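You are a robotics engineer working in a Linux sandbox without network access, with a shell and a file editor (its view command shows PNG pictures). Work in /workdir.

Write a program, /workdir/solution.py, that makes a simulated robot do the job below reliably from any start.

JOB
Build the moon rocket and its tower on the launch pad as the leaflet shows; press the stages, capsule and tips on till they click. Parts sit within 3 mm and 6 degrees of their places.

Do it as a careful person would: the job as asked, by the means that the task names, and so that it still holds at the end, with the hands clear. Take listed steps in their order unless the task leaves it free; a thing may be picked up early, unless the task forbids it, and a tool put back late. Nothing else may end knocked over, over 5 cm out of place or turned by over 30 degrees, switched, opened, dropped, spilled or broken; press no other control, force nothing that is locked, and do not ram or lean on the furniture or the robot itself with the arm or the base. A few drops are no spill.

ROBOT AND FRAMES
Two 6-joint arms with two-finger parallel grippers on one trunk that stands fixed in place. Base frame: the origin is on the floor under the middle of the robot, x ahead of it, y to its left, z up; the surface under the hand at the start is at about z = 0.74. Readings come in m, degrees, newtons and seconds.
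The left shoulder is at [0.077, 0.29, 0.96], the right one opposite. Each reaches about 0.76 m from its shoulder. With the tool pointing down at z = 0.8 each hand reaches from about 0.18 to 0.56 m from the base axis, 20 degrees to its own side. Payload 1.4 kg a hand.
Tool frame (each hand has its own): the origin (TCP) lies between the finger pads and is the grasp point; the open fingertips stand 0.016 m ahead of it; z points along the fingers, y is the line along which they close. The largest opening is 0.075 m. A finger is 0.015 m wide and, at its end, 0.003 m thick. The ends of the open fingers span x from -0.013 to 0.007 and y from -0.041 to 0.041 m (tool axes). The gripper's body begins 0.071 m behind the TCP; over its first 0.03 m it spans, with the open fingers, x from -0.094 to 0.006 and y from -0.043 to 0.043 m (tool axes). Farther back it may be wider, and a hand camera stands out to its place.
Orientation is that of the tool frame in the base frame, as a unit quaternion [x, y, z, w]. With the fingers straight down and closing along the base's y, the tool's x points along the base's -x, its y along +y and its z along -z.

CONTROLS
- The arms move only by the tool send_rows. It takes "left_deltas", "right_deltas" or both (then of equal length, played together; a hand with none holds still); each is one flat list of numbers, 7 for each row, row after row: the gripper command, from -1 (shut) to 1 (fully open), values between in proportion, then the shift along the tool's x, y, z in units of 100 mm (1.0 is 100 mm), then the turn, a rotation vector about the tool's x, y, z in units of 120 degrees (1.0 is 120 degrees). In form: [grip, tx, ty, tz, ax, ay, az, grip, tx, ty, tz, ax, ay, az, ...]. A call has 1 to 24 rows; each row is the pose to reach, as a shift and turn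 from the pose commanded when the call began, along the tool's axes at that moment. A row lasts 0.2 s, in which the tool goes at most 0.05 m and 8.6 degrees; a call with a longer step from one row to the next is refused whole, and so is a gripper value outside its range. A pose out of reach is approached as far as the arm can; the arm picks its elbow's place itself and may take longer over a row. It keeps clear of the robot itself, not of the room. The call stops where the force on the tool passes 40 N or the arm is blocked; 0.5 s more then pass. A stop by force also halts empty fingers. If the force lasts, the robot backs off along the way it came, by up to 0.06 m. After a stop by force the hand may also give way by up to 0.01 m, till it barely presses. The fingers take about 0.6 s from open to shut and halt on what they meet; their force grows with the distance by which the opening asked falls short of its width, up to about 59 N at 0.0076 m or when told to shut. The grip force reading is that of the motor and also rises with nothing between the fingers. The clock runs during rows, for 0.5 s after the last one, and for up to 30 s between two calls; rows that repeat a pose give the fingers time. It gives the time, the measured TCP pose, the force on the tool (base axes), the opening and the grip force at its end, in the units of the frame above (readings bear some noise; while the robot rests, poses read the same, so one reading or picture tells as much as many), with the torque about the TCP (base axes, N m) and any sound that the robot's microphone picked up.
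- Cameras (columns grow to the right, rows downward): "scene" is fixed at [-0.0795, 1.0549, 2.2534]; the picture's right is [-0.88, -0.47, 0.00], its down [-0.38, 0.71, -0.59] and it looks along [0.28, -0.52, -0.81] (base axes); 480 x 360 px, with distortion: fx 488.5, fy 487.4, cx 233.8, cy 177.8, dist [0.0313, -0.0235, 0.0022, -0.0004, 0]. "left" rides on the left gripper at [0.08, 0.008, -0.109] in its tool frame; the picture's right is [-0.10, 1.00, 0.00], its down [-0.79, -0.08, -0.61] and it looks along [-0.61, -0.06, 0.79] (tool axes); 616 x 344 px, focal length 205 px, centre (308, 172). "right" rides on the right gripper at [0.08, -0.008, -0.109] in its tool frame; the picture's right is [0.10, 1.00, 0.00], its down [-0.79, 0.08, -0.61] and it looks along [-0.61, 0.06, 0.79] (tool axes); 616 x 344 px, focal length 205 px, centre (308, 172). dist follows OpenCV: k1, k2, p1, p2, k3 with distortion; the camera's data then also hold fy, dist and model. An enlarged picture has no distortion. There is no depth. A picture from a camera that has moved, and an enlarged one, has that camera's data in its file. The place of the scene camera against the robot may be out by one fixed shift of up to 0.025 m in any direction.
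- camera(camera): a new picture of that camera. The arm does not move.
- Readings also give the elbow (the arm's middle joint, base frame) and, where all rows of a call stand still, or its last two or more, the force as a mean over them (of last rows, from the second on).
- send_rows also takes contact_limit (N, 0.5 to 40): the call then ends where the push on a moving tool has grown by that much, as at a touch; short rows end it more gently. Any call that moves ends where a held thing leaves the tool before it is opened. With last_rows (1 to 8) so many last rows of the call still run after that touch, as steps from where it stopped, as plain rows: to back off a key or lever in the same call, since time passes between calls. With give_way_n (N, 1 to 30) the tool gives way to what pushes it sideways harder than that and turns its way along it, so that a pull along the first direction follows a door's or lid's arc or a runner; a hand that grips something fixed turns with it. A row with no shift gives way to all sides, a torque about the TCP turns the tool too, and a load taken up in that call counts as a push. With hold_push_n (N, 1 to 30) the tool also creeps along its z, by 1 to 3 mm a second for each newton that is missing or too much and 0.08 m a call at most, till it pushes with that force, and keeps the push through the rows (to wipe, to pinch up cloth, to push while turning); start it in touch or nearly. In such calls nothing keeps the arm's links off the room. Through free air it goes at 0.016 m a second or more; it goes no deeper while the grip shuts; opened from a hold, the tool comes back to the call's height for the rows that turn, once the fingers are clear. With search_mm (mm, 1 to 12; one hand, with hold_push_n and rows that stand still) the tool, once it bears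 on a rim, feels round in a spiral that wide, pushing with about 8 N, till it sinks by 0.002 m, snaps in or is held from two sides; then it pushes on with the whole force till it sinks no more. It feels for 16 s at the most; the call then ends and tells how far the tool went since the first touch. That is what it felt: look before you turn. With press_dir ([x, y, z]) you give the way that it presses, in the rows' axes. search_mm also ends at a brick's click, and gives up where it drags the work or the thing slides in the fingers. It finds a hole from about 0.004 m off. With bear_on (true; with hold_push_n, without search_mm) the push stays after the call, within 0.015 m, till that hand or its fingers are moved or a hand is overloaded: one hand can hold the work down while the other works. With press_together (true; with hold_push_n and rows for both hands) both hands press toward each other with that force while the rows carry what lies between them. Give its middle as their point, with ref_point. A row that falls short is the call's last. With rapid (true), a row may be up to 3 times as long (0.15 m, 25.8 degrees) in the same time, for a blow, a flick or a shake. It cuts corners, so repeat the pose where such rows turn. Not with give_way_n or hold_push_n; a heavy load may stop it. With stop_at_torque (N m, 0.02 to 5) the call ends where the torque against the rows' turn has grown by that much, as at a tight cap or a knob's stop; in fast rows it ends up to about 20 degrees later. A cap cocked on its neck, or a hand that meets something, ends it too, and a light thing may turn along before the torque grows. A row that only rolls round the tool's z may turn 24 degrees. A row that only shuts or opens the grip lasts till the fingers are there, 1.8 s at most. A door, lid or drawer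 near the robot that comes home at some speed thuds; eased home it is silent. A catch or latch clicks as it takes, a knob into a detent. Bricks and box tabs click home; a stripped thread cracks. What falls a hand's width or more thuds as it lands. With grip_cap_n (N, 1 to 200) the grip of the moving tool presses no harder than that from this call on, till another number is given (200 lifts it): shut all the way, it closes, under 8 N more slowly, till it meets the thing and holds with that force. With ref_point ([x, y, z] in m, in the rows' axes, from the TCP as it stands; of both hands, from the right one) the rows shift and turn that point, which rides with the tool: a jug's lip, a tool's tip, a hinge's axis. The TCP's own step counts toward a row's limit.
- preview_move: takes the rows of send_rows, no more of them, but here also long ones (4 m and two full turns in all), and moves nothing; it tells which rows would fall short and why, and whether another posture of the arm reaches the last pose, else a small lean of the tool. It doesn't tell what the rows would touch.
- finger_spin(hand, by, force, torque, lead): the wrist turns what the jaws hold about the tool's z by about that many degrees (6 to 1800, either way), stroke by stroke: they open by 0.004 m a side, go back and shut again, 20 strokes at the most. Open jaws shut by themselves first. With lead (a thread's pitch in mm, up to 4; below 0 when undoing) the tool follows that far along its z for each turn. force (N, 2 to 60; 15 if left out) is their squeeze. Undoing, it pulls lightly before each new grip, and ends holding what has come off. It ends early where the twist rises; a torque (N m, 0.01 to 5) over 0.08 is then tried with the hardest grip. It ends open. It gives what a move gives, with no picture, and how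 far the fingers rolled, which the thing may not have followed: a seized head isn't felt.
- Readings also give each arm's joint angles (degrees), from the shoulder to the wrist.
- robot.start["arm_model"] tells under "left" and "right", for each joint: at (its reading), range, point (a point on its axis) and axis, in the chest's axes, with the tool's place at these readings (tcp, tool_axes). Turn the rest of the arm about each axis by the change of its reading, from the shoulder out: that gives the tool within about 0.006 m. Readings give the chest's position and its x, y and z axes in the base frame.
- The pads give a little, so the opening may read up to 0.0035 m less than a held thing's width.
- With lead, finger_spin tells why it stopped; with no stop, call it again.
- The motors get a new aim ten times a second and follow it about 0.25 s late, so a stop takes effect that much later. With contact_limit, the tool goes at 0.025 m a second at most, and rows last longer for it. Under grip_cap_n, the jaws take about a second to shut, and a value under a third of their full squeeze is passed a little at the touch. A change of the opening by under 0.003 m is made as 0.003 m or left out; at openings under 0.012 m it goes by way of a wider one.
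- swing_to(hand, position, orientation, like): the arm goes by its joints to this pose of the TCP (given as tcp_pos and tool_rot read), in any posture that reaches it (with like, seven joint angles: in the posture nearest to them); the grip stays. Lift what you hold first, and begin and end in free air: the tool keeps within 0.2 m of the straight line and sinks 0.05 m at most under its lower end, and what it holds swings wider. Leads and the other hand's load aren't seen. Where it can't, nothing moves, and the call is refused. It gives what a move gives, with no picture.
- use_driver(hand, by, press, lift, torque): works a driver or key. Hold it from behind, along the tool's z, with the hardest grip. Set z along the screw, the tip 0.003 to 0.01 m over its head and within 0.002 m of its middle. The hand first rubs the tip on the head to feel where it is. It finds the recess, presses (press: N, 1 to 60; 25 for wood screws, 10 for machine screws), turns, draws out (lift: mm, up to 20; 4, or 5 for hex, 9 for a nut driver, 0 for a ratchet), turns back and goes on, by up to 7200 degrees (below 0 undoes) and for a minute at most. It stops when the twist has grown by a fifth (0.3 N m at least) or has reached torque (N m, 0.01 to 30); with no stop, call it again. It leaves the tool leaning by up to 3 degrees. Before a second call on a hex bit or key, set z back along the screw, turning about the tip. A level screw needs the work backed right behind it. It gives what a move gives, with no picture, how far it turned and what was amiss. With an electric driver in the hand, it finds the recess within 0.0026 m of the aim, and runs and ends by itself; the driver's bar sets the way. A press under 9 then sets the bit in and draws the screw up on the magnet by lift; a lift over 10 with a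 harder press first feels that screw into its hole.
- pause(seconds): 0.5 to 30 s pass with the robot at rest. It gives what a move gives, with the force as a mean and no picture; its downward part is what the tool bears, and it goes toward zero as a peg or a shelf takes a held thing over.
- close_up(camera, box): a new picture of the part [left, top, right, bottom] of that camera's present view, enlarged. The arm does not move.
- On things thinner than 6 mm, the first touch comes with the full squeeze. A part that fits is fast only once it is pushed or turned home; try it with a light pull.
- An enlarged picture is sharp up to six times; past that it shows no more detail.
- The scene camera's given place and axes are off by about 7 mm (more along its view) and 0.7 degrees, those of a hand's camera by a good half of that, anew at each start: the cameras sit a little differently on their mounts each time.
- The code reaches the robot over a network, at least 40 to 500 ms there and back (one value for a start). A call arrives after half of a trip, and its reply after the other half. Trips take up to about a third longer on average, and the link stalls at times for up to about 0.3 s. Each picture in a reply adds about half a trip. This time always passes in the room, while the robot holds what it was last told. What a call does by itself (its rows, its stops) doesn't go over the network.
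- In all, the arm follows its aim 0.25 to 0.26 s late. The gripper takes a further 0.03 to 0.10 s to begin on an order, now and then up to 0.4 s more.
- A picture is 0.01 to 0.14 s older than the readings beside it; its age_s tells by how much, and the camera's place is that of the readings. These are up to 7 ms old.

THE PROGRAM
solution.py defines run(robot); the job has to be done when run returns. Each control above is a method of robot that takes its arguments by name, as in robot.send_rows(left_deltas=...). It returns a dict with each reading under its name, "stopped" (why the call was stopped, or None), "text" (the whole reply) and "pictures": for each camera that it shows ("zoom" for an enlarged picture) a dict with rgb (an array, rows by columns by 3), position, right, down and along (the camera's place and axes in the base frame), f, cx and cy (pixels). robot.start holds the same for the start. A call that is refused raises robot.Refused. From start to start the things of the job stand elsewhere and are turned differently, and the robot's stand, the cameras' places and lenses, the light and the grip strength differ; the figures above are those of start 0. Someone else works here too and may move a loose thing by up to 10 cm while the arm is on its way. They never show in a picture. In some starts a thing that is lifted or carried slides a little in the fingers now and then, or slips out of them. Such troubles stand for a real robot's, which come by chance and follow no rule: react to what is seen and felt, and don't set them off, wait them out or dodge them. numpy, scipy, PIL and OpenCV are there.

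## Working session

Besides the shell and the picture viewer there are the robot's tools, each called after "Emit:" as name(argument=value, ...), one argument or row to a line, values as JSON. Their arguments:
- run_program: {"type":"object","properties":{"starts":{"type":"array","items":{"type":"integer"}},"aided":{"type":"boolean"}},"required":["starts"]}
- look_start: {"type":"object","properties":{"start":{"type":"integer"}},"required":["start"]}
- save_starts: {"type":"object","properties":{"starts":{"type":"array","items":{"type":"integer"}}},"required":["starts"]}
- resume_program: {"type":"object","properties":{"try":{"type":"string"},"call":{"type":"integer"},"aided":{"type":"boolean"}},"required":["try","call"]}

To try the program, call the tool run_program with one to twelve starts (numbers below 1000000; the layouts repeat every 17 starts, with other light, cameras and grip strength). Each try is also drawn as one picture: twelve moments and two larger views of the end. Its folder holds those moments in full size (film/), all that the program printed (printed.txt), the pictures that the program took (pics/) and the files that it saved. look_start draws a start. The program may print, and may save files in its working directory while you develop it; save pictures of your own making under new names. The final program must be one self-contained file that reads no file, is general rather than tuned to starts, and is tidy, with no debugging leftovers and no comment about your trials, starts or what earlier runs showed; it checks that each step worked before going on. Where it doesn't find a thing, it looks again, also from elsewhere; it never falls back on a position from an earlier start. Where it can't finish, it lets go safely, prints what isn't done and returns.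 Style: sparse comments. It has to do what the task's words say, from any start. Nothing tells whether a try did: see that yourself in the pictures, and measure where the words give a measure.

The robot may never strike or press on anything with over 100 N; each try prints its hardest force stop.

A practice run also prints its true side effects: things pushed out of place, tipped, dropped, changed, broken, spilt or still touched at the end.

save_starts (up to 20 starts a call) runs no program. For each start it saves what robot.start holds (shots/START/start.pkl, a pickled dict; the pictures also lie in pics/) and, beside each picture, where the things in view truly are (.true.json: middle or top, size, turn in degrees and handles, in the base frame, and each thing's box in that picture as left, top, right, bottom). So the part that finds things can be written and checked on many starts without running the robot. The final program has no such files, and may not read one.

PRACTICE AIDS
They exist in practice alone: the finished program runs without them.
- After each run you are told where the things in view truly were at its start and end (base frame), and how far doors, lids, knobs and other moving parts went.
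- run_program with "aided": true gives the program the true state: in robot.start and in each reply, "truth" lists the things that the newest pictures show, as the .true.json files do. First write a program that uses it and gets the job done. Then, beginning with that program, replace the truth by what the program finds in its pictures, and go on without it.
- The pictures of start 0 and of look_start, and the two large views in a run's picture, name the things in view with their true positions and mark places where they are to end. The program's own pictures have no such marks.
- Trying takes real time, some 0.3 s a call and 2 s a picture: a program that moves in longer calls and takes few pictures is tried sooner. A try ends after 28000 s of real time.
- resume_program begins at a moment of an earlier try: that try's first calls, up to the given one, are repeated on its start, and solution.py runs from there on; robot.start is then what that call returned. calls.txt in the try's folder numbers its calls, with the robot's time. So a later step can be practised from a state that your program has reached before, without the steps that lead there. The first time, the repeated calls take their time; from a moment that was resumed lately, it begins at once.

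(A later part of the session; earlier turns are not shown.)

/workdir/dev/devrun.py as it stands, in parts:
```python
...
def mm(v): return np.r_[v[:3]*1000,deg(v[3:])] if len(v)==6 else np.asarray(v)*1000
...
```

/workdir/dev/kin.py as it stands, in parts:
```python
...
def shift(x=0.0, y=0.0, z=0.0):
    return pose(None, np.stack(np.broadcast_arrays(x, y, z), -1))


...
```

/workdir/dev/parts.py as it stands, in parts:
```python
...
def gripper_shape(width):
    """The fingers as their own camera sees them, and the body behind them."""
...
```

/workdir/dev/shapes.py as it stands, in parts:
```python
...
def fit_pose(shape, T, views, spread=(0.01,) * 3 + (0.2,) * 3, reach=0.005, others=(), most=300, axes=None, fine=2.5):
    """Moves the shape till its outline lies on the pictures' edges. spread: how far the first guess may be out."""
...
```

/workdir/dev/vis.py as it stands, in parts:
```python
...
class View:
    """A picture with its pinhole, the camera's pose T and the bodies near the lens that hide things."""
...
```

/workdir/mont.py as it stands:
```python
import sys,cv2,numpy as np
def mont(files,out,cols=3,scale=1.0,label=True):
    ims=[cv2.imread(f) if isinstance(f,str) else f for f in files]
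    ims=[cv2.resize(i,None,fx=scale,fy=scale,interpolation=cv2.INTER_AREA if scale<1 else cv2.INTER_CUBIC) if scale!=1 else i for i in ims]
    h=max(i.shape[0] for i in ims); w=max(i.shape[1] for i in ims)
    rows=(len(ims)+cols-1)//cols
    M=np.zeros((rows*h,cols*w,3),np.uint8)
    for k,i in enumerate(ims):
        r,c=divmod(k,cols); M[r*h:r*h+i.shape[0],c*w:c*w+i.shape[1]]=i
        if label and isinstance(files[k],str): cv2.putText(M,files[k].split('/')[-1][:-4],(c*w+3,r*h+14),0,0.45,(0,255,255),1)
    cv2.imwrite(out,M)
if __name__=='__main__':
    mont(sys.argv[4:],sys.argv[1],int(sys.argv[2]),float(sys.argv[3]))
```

```bash
cd /workdir/runs/026_start47; grep -E 'fit check_hold tail' trace.txt | head -2 | cut -c1-150; grep -E 'check_hold fin' trace.txt | awk '!s[$1]++' | cut -c1-150; grep -E 'PLAN|SETBACK|DONE|heard|SEARCH' trace.txt | cut -c1-140 | head -24; f=$(ls ov/*check_hold_fin* | head -4); python /workdir/mont.py /workdir/pics/a.png 2 1.0 $f
```

```text
  90   fit check_hold tail unit sc 0.19 n 198 d [ 0.5 -0.4 -0.3  0.6 -0.3 -0.8] sd [0.1 0.3 0.4] true [13.3  0.9  1.1] y-123.0 t1
  90   fit check_hold tail unit sc 0.34 n 166 d [ 2.9 -0.4 -0.2  1.3 -4.1 -0.4] sd [0.1 0.3 0.4] true [10.9  0.9  1. ] y-123.0 t1
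 123   fit check_hold fin sc 0.22 n 74 d [-0.3  0.7 -0.7 -0.8 -0.7 -1.2] sd [0.8 0.2 1.2] true [9.1 3.6 0.9] y-90.0 t1
 146   fit check_hold fin sc 0.24 n 76 d [ 0.4 -0.3 -0.   1.5 -0.1 -0.3] sd [0.2 0.4 1.4] true [14.4  0.8 -0.3] y-158.0 t1
 168   fit check_hold fin sc 0.19 n 83 d [-0.2 -0.1 -0.2 -1.9 -0.6 -0.4] sd [0.2 0.8 0.8] true [ 4.8 -2.7  0.7] y0.0 t0
 190   fit check_hold fin sc 0.27 n 74 d [ 0.1  0.6 -0.6 -0.   0.7 -0.8] sd [0.2 0.5 1.2] true [14.2  0.5 -0.4] y-157.0 t0
 212   fit check_hold fin sc 0.32 n 80 d [-0.5  0.5 -0.3 -0.3  0.1 -1. ] sd [0.5 0.9 0.8] true [ 5.4 -0.   0.1] y-25.0 t2
 216   fit check_hold fin sc 0.27 n 83 d [ 0.   0.3 -0.4  0.3 -0.1 -0.2] sd [0.2 0.9 0.8] true [14.3 -0.   2. ] y-173.0 t1
 221   fit check_hold fin sc 0.80 n 60 d [ 0.  -0.2 -0.2 -0.1  0.3  0.3] sd [0.4 1.1 1.1] true [10.1  1.9  2.1] y-172.0 t2
 249   fit check_hold fin sc 0.27 n 64 d [-0.1  0.5 -0.4 -1.3 -1.9 -1.2] sd [0.5 0.3 1.3] true [8.1 3.2 0.3] y-90.0 t0
  76 SEARCH 16 lost []
  76 PLAN t77 cpu23 tail unit [465.2 349.2 748. ] left cost 1.1 w44 tilt -8->-8 seat H[ 1.4  1.1 43.8]
 107 DONE tail unit False
 107 PLAN t140 cpu25 fin [470.3 400.1 748. ] left cost 1.2 w4 tilt -15->-15 seat H[-0.   3.5 41.5]
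 123 SETBACK the fin has shifted in the fingers
 130 PLAN t174 cpu25 fin [430.8 330.1 748. ] left cost 1.8 w4 tilt 7->7 seat H[-0.   5.8 34.1]
 146 SETBACK the fin has shifted in the fingers
 154 PLAN t211 cpu27 fin [431. 329. 748.] left cost 2.5 w4 tilt -23->-23 seat H[-0.  10.8 31.2]
 168 SETBACK the fin has shifted in the fingers
 176 PLAN t247 cpu29 fin [426.8 329.6 748. ] left cost 3.1 w4 tilt -0->-1 seat H[-0.  5. 34.]
 190 SETBACK the fin has shifted in the fingers
 198 PLAN t280 cpu32 fin [430.4 329.9 748. ] left cost 3.6 w4 tilt -30->-30 seat H[-0.  10.1 30.7]
 235 DONE fin False
 235 PLAN t337 cpu33 fin [470.2 475.6 748. ] left cost 1.4 w4 tilt -0->-1 seat H[-0.  5. 42.]
 249 SETBACK the fin has shifted in the fingers
 256 PLAN t371 cpu34 fin [478.8 329.5 748. ] left cost 1.4 w4 tilt -23->-23 seat H[-0.  19.1 35.8]
 268 SETBACK the fingers closed beside the fin
 269 PLAN t391 cpu34 fin [473.8 327.1 747.2] left cost 1.6 w4 tilt 30->30 seat H[ 0.   8.1 33.7]
 274 SETBACK the fin is not where it was
 294 SEARCH [] lost ['fin']
 294 SEARCH [] lost ['fin']
 313 SEARCH [] lost ['fin']
 313 SEARCH [] lost ['fin']
 331 SEARCH [] lost ['fin']
```

View /workdir/pics/a.png

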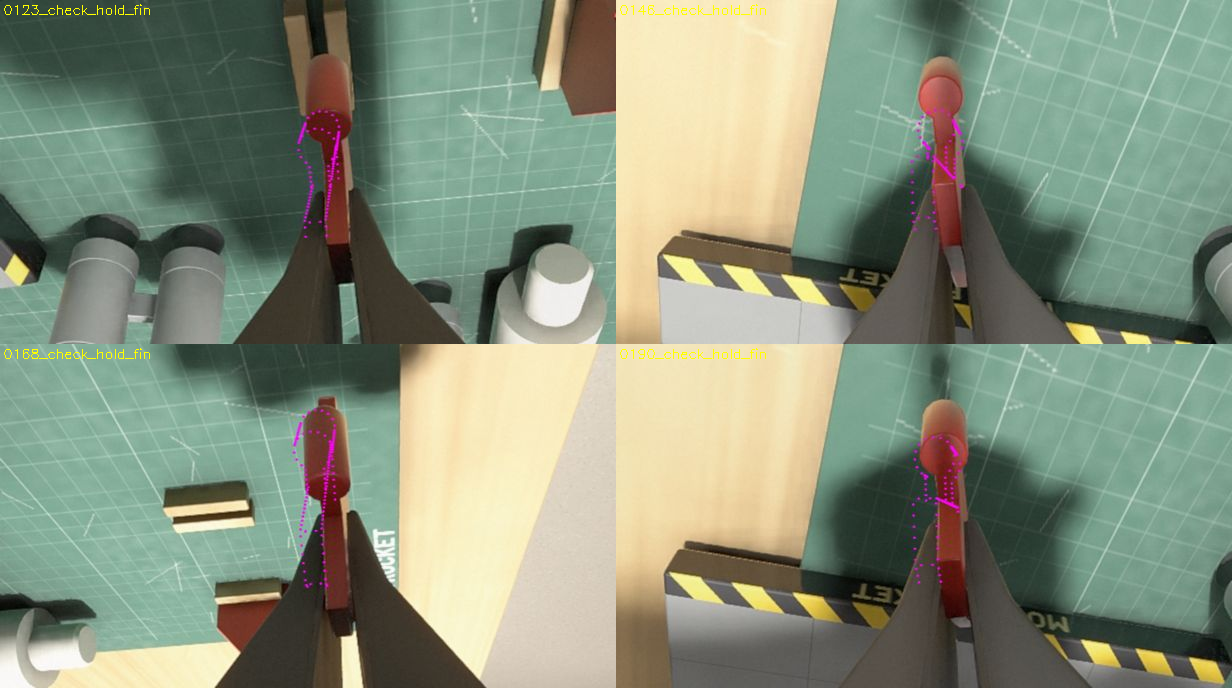

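```bash
cd /workdir/runs/026_start47; ls pics | head -8; cat pics/$(ls pics | grep json | head -1); head -12 calls.txt; cd /workdir/dev; cat > t22.py <<'E'
import devrun
from devrun import *
import glob
def load(d):
    fs=sorted(glob.glob(d+'/pics/*_zoom.json'),key=lambda f:int(os.path.basename(f).split('_')[0]))[:48]; out=[]
    for f in fs:
        j=json.load(open(f)); j['rgb']=cv2.imread(f[:-4]+'png')[:,:,::-1]; out.append(View(j,np.eye(4),np.zeros(2)))
    return out[:24],out[24:]
if __name__=='__main__':
  for d in sys.argv[1:]:
    for h,vs in zip(('left','right'),load(d)):
        sh=gripper_shape(0.075); T0=inv(MOUNT[h]); res=[]
        for y,x in [(0,0)]+list(product((-0.008,-0.004,0,0.004,0.008),(-0.005,0,0.005))):
            f=fit_pose(sh,T0@shift(x,y),vs[:12],(0.004,)*3+(0.012,)*3,0.009 if not res else 0.004); res.append((f.score,f.count,mm(gap(np.eye(4),inv(T0)@f.T))))
        b=max(res,key=lambda r:r[0]); print(d[-11:],h[0],'%.2f'%res[0][0],res[0][2],'| %.2f'%b[0],b[2],'second %.2f'%max([r[0] for r in res if norm(r[2][:3]-b[2][:3])>2]+[0]),flush=True)
E
python t22.py ../runs/026_* ../runs/025_*
```

```text
000_left.json
000_left.png
000_right.json
000_right.png
000_scene.json
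000_scene.png
006_zoom.json
006_zoom.png
{"position": [0.1777, 0.4761, 1.0794], "right": [0.0943, 0.9954, 0.0126], "down": [0.7898, -0.0825, 0.6079], "along": [0.6061, -0.0473, -0.794], "f": 204.9, "cx": 308.0, "cy": 172.0, "age_s": 0.031}1 2.4 s send_rows
2 4.2 s send_rows
3 5.4 s pause
4 6.5 s pause
5 6.6 s close_up
6 6.8 s close_up
7 7.0 s close_up
8 7.2 s close_up
9 11.9 s send_rows
10 13.1 s pause
11 13.2 s close_up
12 13.4 s close_up
026_start34 l 0.77 [-5.  -3.1 -5.1  0.1 -0.5  0.3] | 0.77 [-5.  -3.1 -5.1  0.1 -0.5  0.3] second 0.38
026_start34 r 0.84 [ 4.9 -1.5 -1.  -0.  -0.2  0.2] | 0.84 [ 4.9 -1.4 -1.  -0.  -0.2  0.2] second 0.56
026_start35 l 0.76 [ 6.3  0.7 -8.8  0.3 -0.  -0.2] | 0.76 [ 6.3  0.7 -8.8  0.3 -0.1 -0.2] second 0.48
026_start35 r 0.83 [ 0.6  2.   4.  -0.7  0.1  0.3] | 0.83 [ 0.6  2.   4.  -0.7  0.1  0.3] second 0.47
026_start37 l 0.84 [ 0.9  8.2 -3.  -0.  -0.3 -0.1] | 0.84 [ 0.9  8.2 -3.  -0.  -0.3 -0.1] second 0.45
026_start37 r 0.83 [-7.7  1.2  5.5 -0.5 -0.1 -0.1] | 0.83 [-7.7  1.2  5.5 -0.5 -0.1 -0.1] second 0.44
026_start39 l 0.82 [ 4.5  1.6 -2.5  0.2 -0.2 -0.2] | 0.82 [ 4.5  1.6 -2.5  0.2 -0.2 -0.2] second 0.49
026_start39 r 0.78 [-1.9  1.9  4.9 -0.1  0.  -0.2] | 0.78 [-1.9  1.9  4.9 -0.1  0.  -0.2] second 0.43
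026_start46 l 0.74 [ 0.3  2.9  6.  -0.  -0.1  0.1] | 0.74 [ 0.3  2.9  6.  -0.  -0.1  0.1] second 0.38
026_start46 r 0.82 [ 0.5  0.9 -3.5  0.2 -0.1 -0.2] | 0.82 [ 0.5  0.9 -3.5  0.2 -0.1 -0.2] second 0.55
026_start47 l 0.45 [ 3.1 -1.1  3.8  0.1  0.5 -0.6] | 0.80 [ 10.4   3.7 -10.    0.1   0.1  -0.5] second 0.53
026_start47 r 0.76 [ 0.1  3.2  0.6 -0.6 -0.2 -0. ] | 0.76 [ 0.1  3.2  0.6 -0.5 -0.2  0. ] second 0.53
025_start11 l 0.77 [ 3.2  2.6 -3.8 -0.1 -0.4  0.1] | 0.77 [ 3.2  2.6 -3.8 -0.1 -0.4  0.1] second 0.53
025_start11 r 0.78 [-1.2 -0.  -1.5 -0.4 -0.2 -0.1] | 0.78 [-1.2 -0.  -1.5 -0.4 -0.2 -0.1] second 0.54
/025_start2 l 0.86 [ 2.5  1.4 -3.9 -0.1 -0.1  0.1] | 0.86 [ 2.5  1.4 -3.9 -0.2 -0.1  0.1] second 0.52
/025_start2 r 0.74 [ 6.3 -2.  -5.  -0.3 -0.   0.2] | 0.74 [ 6.3 -2.  -5.  -0.3 -0.   0.2] second 0.49
025_start26 l 0.78 [-0.8 -4.5  0.2  0.5  0.1  0.1] | 0.78 [-0.8 -4.5  0.2  0.5  0.1  0.1] second 0.51
025_start26 r 0.82 [-2.5  2.3  6.4  0.2  0.1 -0.3] | 0.82 [-2.5  2.3  6.4  0.2  0.1 -0.3] second 0.41
025_start27 l 0.71 [ 0.8 -6.1 -3.   0.5 -0.2  0.1] | 0.71 [ 0.8 -6.1 -3.   0.5 -0.2  0.1] second 0.45
025_start27 r 0.81 [ 5.3  3.4 -3.6 -0.1 -0.  -0.2] | 0.82 [ 5.3  3.4 -3.6 -0.1 -0.  -0.2] second 0.53
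025_start28 l 0.86 [ 2.5  4.5 -0.2 -0.3 -0.3  0.1] | 0.86 [ 2.5  4.5 -0.2 -0.3 -0.3  0.1] second 0.54
025_start28 r 0.78 [-2.1  2.2  1.7 -0.1 -0.4  0. ] | 0.78 [-2.1  2.2  1.7 -0.1 -0.4  0. ] second 0.29
/025_start4 l 0.84 [ 4.7  3.  -4.6 -0.1 -0.2  0.1] | 0.84 [ 4.7  3.1 -4.6 -0.1 -0.2  0.1] second 0.51
/025_start4 r 0.83 [-1.5  1.   0.5  0.  -0.3 -0.3] | 0.83 [-1.5  1.   0.5  0.  -0.3 -0.3] second 0.50
```

```bash
cd /workdir/dev; wc -l kin.py vis.py shapes.py parts.py room.py find.py arm.py plan.py job.py devrun.py sol_dev.py; cat arm.py
```

```text
   214 kin.py
   155 vis.py
   230 shapes.py
   108 parts.py
   108 room.py
   251 find.py
   210 arm.py
   280 plan.py
   461 job.py
    87 devrun.py
    11 sol_dev.py
  2115 total
from room import *

STIFFNESS = np.array([80.0, 80, 80, 10.5, 10.5, 10.5])
DRAG = rad([[-0.27, -1.0, -0.56, -0.42, -0.38, -0.35], [0.29, 0.72, 0.42, 0.42, 0.4, 0.35]])
OPEN, SQUEEZE = 0.075, 32
LOG = []
WIDTH, HEIGHT, FOCAL = 616, 344, 205


class Setback(Exception):
    """A move went wrong; it is planned anew."""


class Arm:
    """One arm, driven in joint space; q is where the joints are, aim where they are told to be."""

    def __init__(self, robot, hand):
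        self.robot, self.hand = robot, hand
        self.cal, self.eye = Calibration(hand), MOUNT[hand]
        self.q = read_joints(robot.start, hand)
        self.aim, self.play = self.q.copy(), np.zeros(6)
        self.opening, self.width = OPEN, robot.start[hand + '_width']
        self.force, self.clicked, self.stopped = np.zeros(3), False, None
        self.held, self.hold, self.cast, self.bias = None, None, np.zeros(2), np.zeros(6)
        self.at_rest, self.doubt = True, 0.0

    def tool(self, q=None):
        """The true pose of the TCP, now or at the given joint readings."""
        return (self.cal.camera(self.q, self.play) if q is None else self.cal.camera(q)) @ inv(self.eye)

    def joints(self, T):
        """Joint readings that bring the TCP to the true pose T."""
        q = ik(self.hand, inv(self.cal.base()) @ T @ (self.eye @ inv(self.cal.mount())))
        return q - self.cal.bend(q - self.cal.bend(q))

    def take(self, reply, path=()):
        for q in (*path, read_joints(reply, self.hand)):
            self.play = np.clip(self.play + (q - self.q) / PLAY, -1, 1)
            self.q = q
        self.width = reply[self.hand + '_width']
        self.force = np.array(reply.get(self.hand + '_mean force', reply[self.hand + '_contact_force']))
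        self.clicked |= any(sound in str(reply.get('heard')) for sound in ('snap', 'click'))
        if reply['stopped']:
            self.aim, self.doubt = self.q.copy(), 4.0
        if self.held and (self.width < 0.0015 or 'left the tool' in str(reply['stopped'])):
            thing, self.held = self.held, None
            thing.T, thing.lost = self.tool() @ self.hold, True
            raise Setback('the %s has slipped out of the fingers' % thing.kind.name)

    def send(self, aims, opening=None, **options):
        """One row for each set of joint angles. False if the robot stopped on the way."""
        self.opening = self.opening if opening is None else float(np.clip(opening, 0, OPEN))
        aims = np.clip(aims, Q_MIN, Q_MAX)
        for chunk in np.array_split(aims, (len(aims) + 23) // 24):
            D = inv(fk(self.hand, self.aim)) @ fk(self.hand, chunk)
            rows = np.c_[np.full(len(D), 2 * self.opening / OPEN - 1), D[:, :3, 3] / 0.1, deg(logr(D[:, :3, :3])) / 120]
            reply = self.robot.send_rows(**{self.hand + '_deltas': rows.ravel().tolist()}, **options)
            far = np.abs(chunk[-1] - self.aim).max() > rad(4) and norm(reply[self.hand + '_contact_force']) < 5
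            self.aim, self.at_rest, self.stopped = chunk[-1], False, reply['stopped']
            self.take(reply, chunk[:-1] + read_joints(reply, self.hand) - chunk[-1] if far and not reply['stopped'] else ())
            if self.stopped:
                self.rest()
                return False
        return True

    def follow(self, path, speed=0.04, opening=None, free=True, **options):
        """Along a polyline of joint angles, at so many m a row, easing in and out and allowing for friction."""
        nodes = np.vstack([self.q, path])
        dense = np.vstack([nodes[:1]] + [np.linspace(a, b, 13)[1:] for a, b in zip(nodes, nodes[1:])])
        T = fk(self.hand, dense)
        step = inv(T[:-1]) @ T[1:]
        length = np.maximum(norm(step[:, :3, 3], axis=1), norm(logr(step[:, :3, :3]), axis=1) * 0.04 / rad(7))
        along = np.r_[0, np.cumsum(length + 1e-9)]
        count = int(np.ceil(along[-1] / speed + 2))
        k = np.arange(count)
        pace = np.minimum(1, np.minimum((k + 0.7) / 2, (count - k - 0.5) / 2.5))
        at = np.cumsum(pace) / pace.sum() * along[-1]
        qs = np.stack([np.interp(at, along, column) for column in dense.T], 1)
        self.bias = self.bias * np.exp(-np.abs(qs[-1] - self.q).max() / rad(25))
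        lead, aims = self.aim - self.q, []
        for a, b in zip(np.vstack([self.q, qs]), qs):
            wanted = np.where(b > a, DRAG[1], DRAG[0]) + self.bias
            lead = lead + (wanted - lead) * np.minimum(1, np.abs(b - a) / rad(0.05))
            aims.append(b + lead)
        done = self.send(self.spaced(aims), opening, **options)
        if done and free:
            # A stop leaves the robot's aim unknown; it is learnt from how the next moves end.
            self.doubt /= 1 + self.doubt
            self.aim = self.aim - self.doubt * (qs[-1] - self.q)
            self.bias = np.clip(self.bias + 0.4 * (1 - self.doubt) * (qs[-1] - self.q), -rad(1), rad(1))
        if LOG is not None: LOG.append((self.hand, nodes[0], qs[-1], self.aim, self.q, free, len(aims)))
        return done

    def spaced(self, aims):
        """The same aims, with rows put in where a step would be too long."""
        out = [self.aim]
        for aim in aims:
            step = gap(fk(self.hand, out[-1]), fk(self.hand, aim))
            n = int(max(norm(step[:3]) / 0.047, norm(step[3:]) / rad(8.1)) + 1)
            out += list(np.linspace(out[-1], aim, n + 1)[1:])
        return np.array(out[1:])

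    def line(self, T, speed=0.02, opening=None, free=True):
        A = self.tool()
        step = gap(A, T)
        count = int(norm(step[:3]) / 0.015) + 1
        path = self.joints(np.array([moved(A, step * k / count) for k in range(1, count + 1)]))
        path = path[~np.isnan(path).any(1)]
        return len(path) > 0 and self.follow(path + self.slack(path[-1]), speed, opening, free)

    def reach(self, T, speed):
        """A straight move that has to arrive."""
        for _ in range(2):
            if not self.line(T, speed):
                break
            if norm(gap(self.tool(), T)[:3]) < 0.007:
                return
        raise Setback('the %s hand did not get there' % self.hand)

    def settle(self, T, within=0.0012, tries=3):
        for _ in range(tries):
            if norm(gap(self.tool(), T) * np.repeat([1, 0.04], 3)) > within:
                self.line(T, 0.006)

    def push(self, T, forces, point=None):
        """Aims so far beyond the pose that the point, or else what is held, presses with each of the forces in turn."""
        q = self.joints(T)
        if np.isnan(q).any():
            raise Setback('the %s hand cannot press there' % self.hand)
        J = jacobian(self.hand, q, (T @ self.hold)[:3, 3] if point is None else point)
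        down = np.linalg.solve(J, -np.eye(6)[2])
        lead = DRAG.mean(0) + np.clip(down / 0.5, -1, 1) * np.diff(DRAG, axis=0) / 2
        return self.send(self.spaced(q + np.array(forces) @ J[:3] / STIFFNESS + lead + self.bias))

    def slack(self, q):
        """What a joint has to go beyond q for its link to get there."""
        return -self.cal.p[24:30] * np.sign(q - self.q - self.cal.p[24:30] * self.play)

    def grip(self, opening, rows=2):
        return self.send([self.aim] * rows, opening, grip_cap_n=SQUEEZE)

    def rest(self):
        for _ in range(0 if self.at_rest else 5):
            before = self.q
            self.take(self.robot.pause(seconds=0.5))
            if np.abs(self.q - before).max() < rad(0.15):
                break
        self.at_rest = True

    def picture(self, centre=(WIDTH / 2, HEIGHT / 2), zoom=1.0):
        self.rest()
        if zoom < 1.05:
            picture = self.robot.camera(camera=self.hand)['pictures'][self.hand]
        else:
            half = np.array([WIDTH, HEIGHT]) / zoom / 2
            centre = np.clip(centre, half, (WIDTH, HEIGHT) - half)
            picture = self.robot.close_up(camera=self.hand, box=[*(centre - half).tolist(), *(centre + half).tolist()])['pictures']['zoom']
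        view = View(picture, self.cal.camera(self.q, self.play), self.cast)
        view.near = [(gripper_shape(self.width), view.T @ inv(self.eye), -0.0015)]
        return view

    def pixels(self, P, C=None):
        P = apply(inv(self.cal.camera(self.q, self.play) if C is None else C), P)
        return P[..., :2] / np.maximum(P[..., 2:], 0.01) * FOCAL + (WIDTH / 2, HEIGHT / 2)

    def look(self, P, margin=8, most=6.0):
        """The most enlarged picture that holds the points."""
        uv = np.clip(self.pixels(P), 0, (WIDTH, HEIGHT))
        low, high = uv.min(0) - margin, uv.max(0) + margin
        return self.picture((low + high) / 2, min(most, *((WIDTH, HEIGHT) / (high - low))))

    def tiles(self):
        return [self.picture((u, v), 2.2) for v in (78, 200) for u in (173, 443)]

    def recalibrate(self, views):
        """Sharpens the calibration by the mat's grid, where these fresh pictures show it."""
        found = grid_pose(views, views[0].T)
        if found and norm(gap(views[0].T, found[0])[3:]) < rad(1.5):
            self.cal.seen.append((self.q, self.play, *found))
            self.cal.fit()
        return [v.posed(self.cal.camera(self.q, self.play)) for v in views]

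    def calibrate(self, stops):
        """First calibration from the pictures of several stops. Returns those pictures, placed by the grid."""
        grids = [None] * len(stops)
        for k in [*range(len(stops))] * 2:
            q, play, views = stops[k]
            found = None if grids[k] else grid_pose(views, self.cal.camera(q, play))
            if found and (found[1] > 0.02 or self.cal.seen):
                grids[k] = found
                self.cal.seen.append((q, play, *found))
                self.cal.fit(True)
        out = []
        for (q, play, views), found in zip(stops, grids):
            C = self.cal.camera(q, play)
            error = gap(C, found[0] if found else C)
            out += [v.posed(moved(C, np.r_[wrap(error[:2], 0.01), error[2:]])) for v in views]
        fingers, bare = gripper_shape(self.width), [v.posed(np.eye(4)) for v in out[:12]]
        for v in bare:
            v.near = []
        self.eye = inv(fit_pose(fingers, inv(self.eye), bare, (0.004,) * 3 + (0.012,) * 3, 0.009).T)
        self.cast = colour_cast(out)
        for v in out:
            v.cast, v.near = self.cast, [(fingers, v.T @ inv(self.eye), -0.0015)]
        return out

    def shift_frame(self, step):
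        self.cal.seen = [(q, play, shift(*step) @ C, *rest) for q, play, C, *rest in self.cal.seen]
        self.cal.p[:2] += step
        self.cal.mean[:2] += step
```

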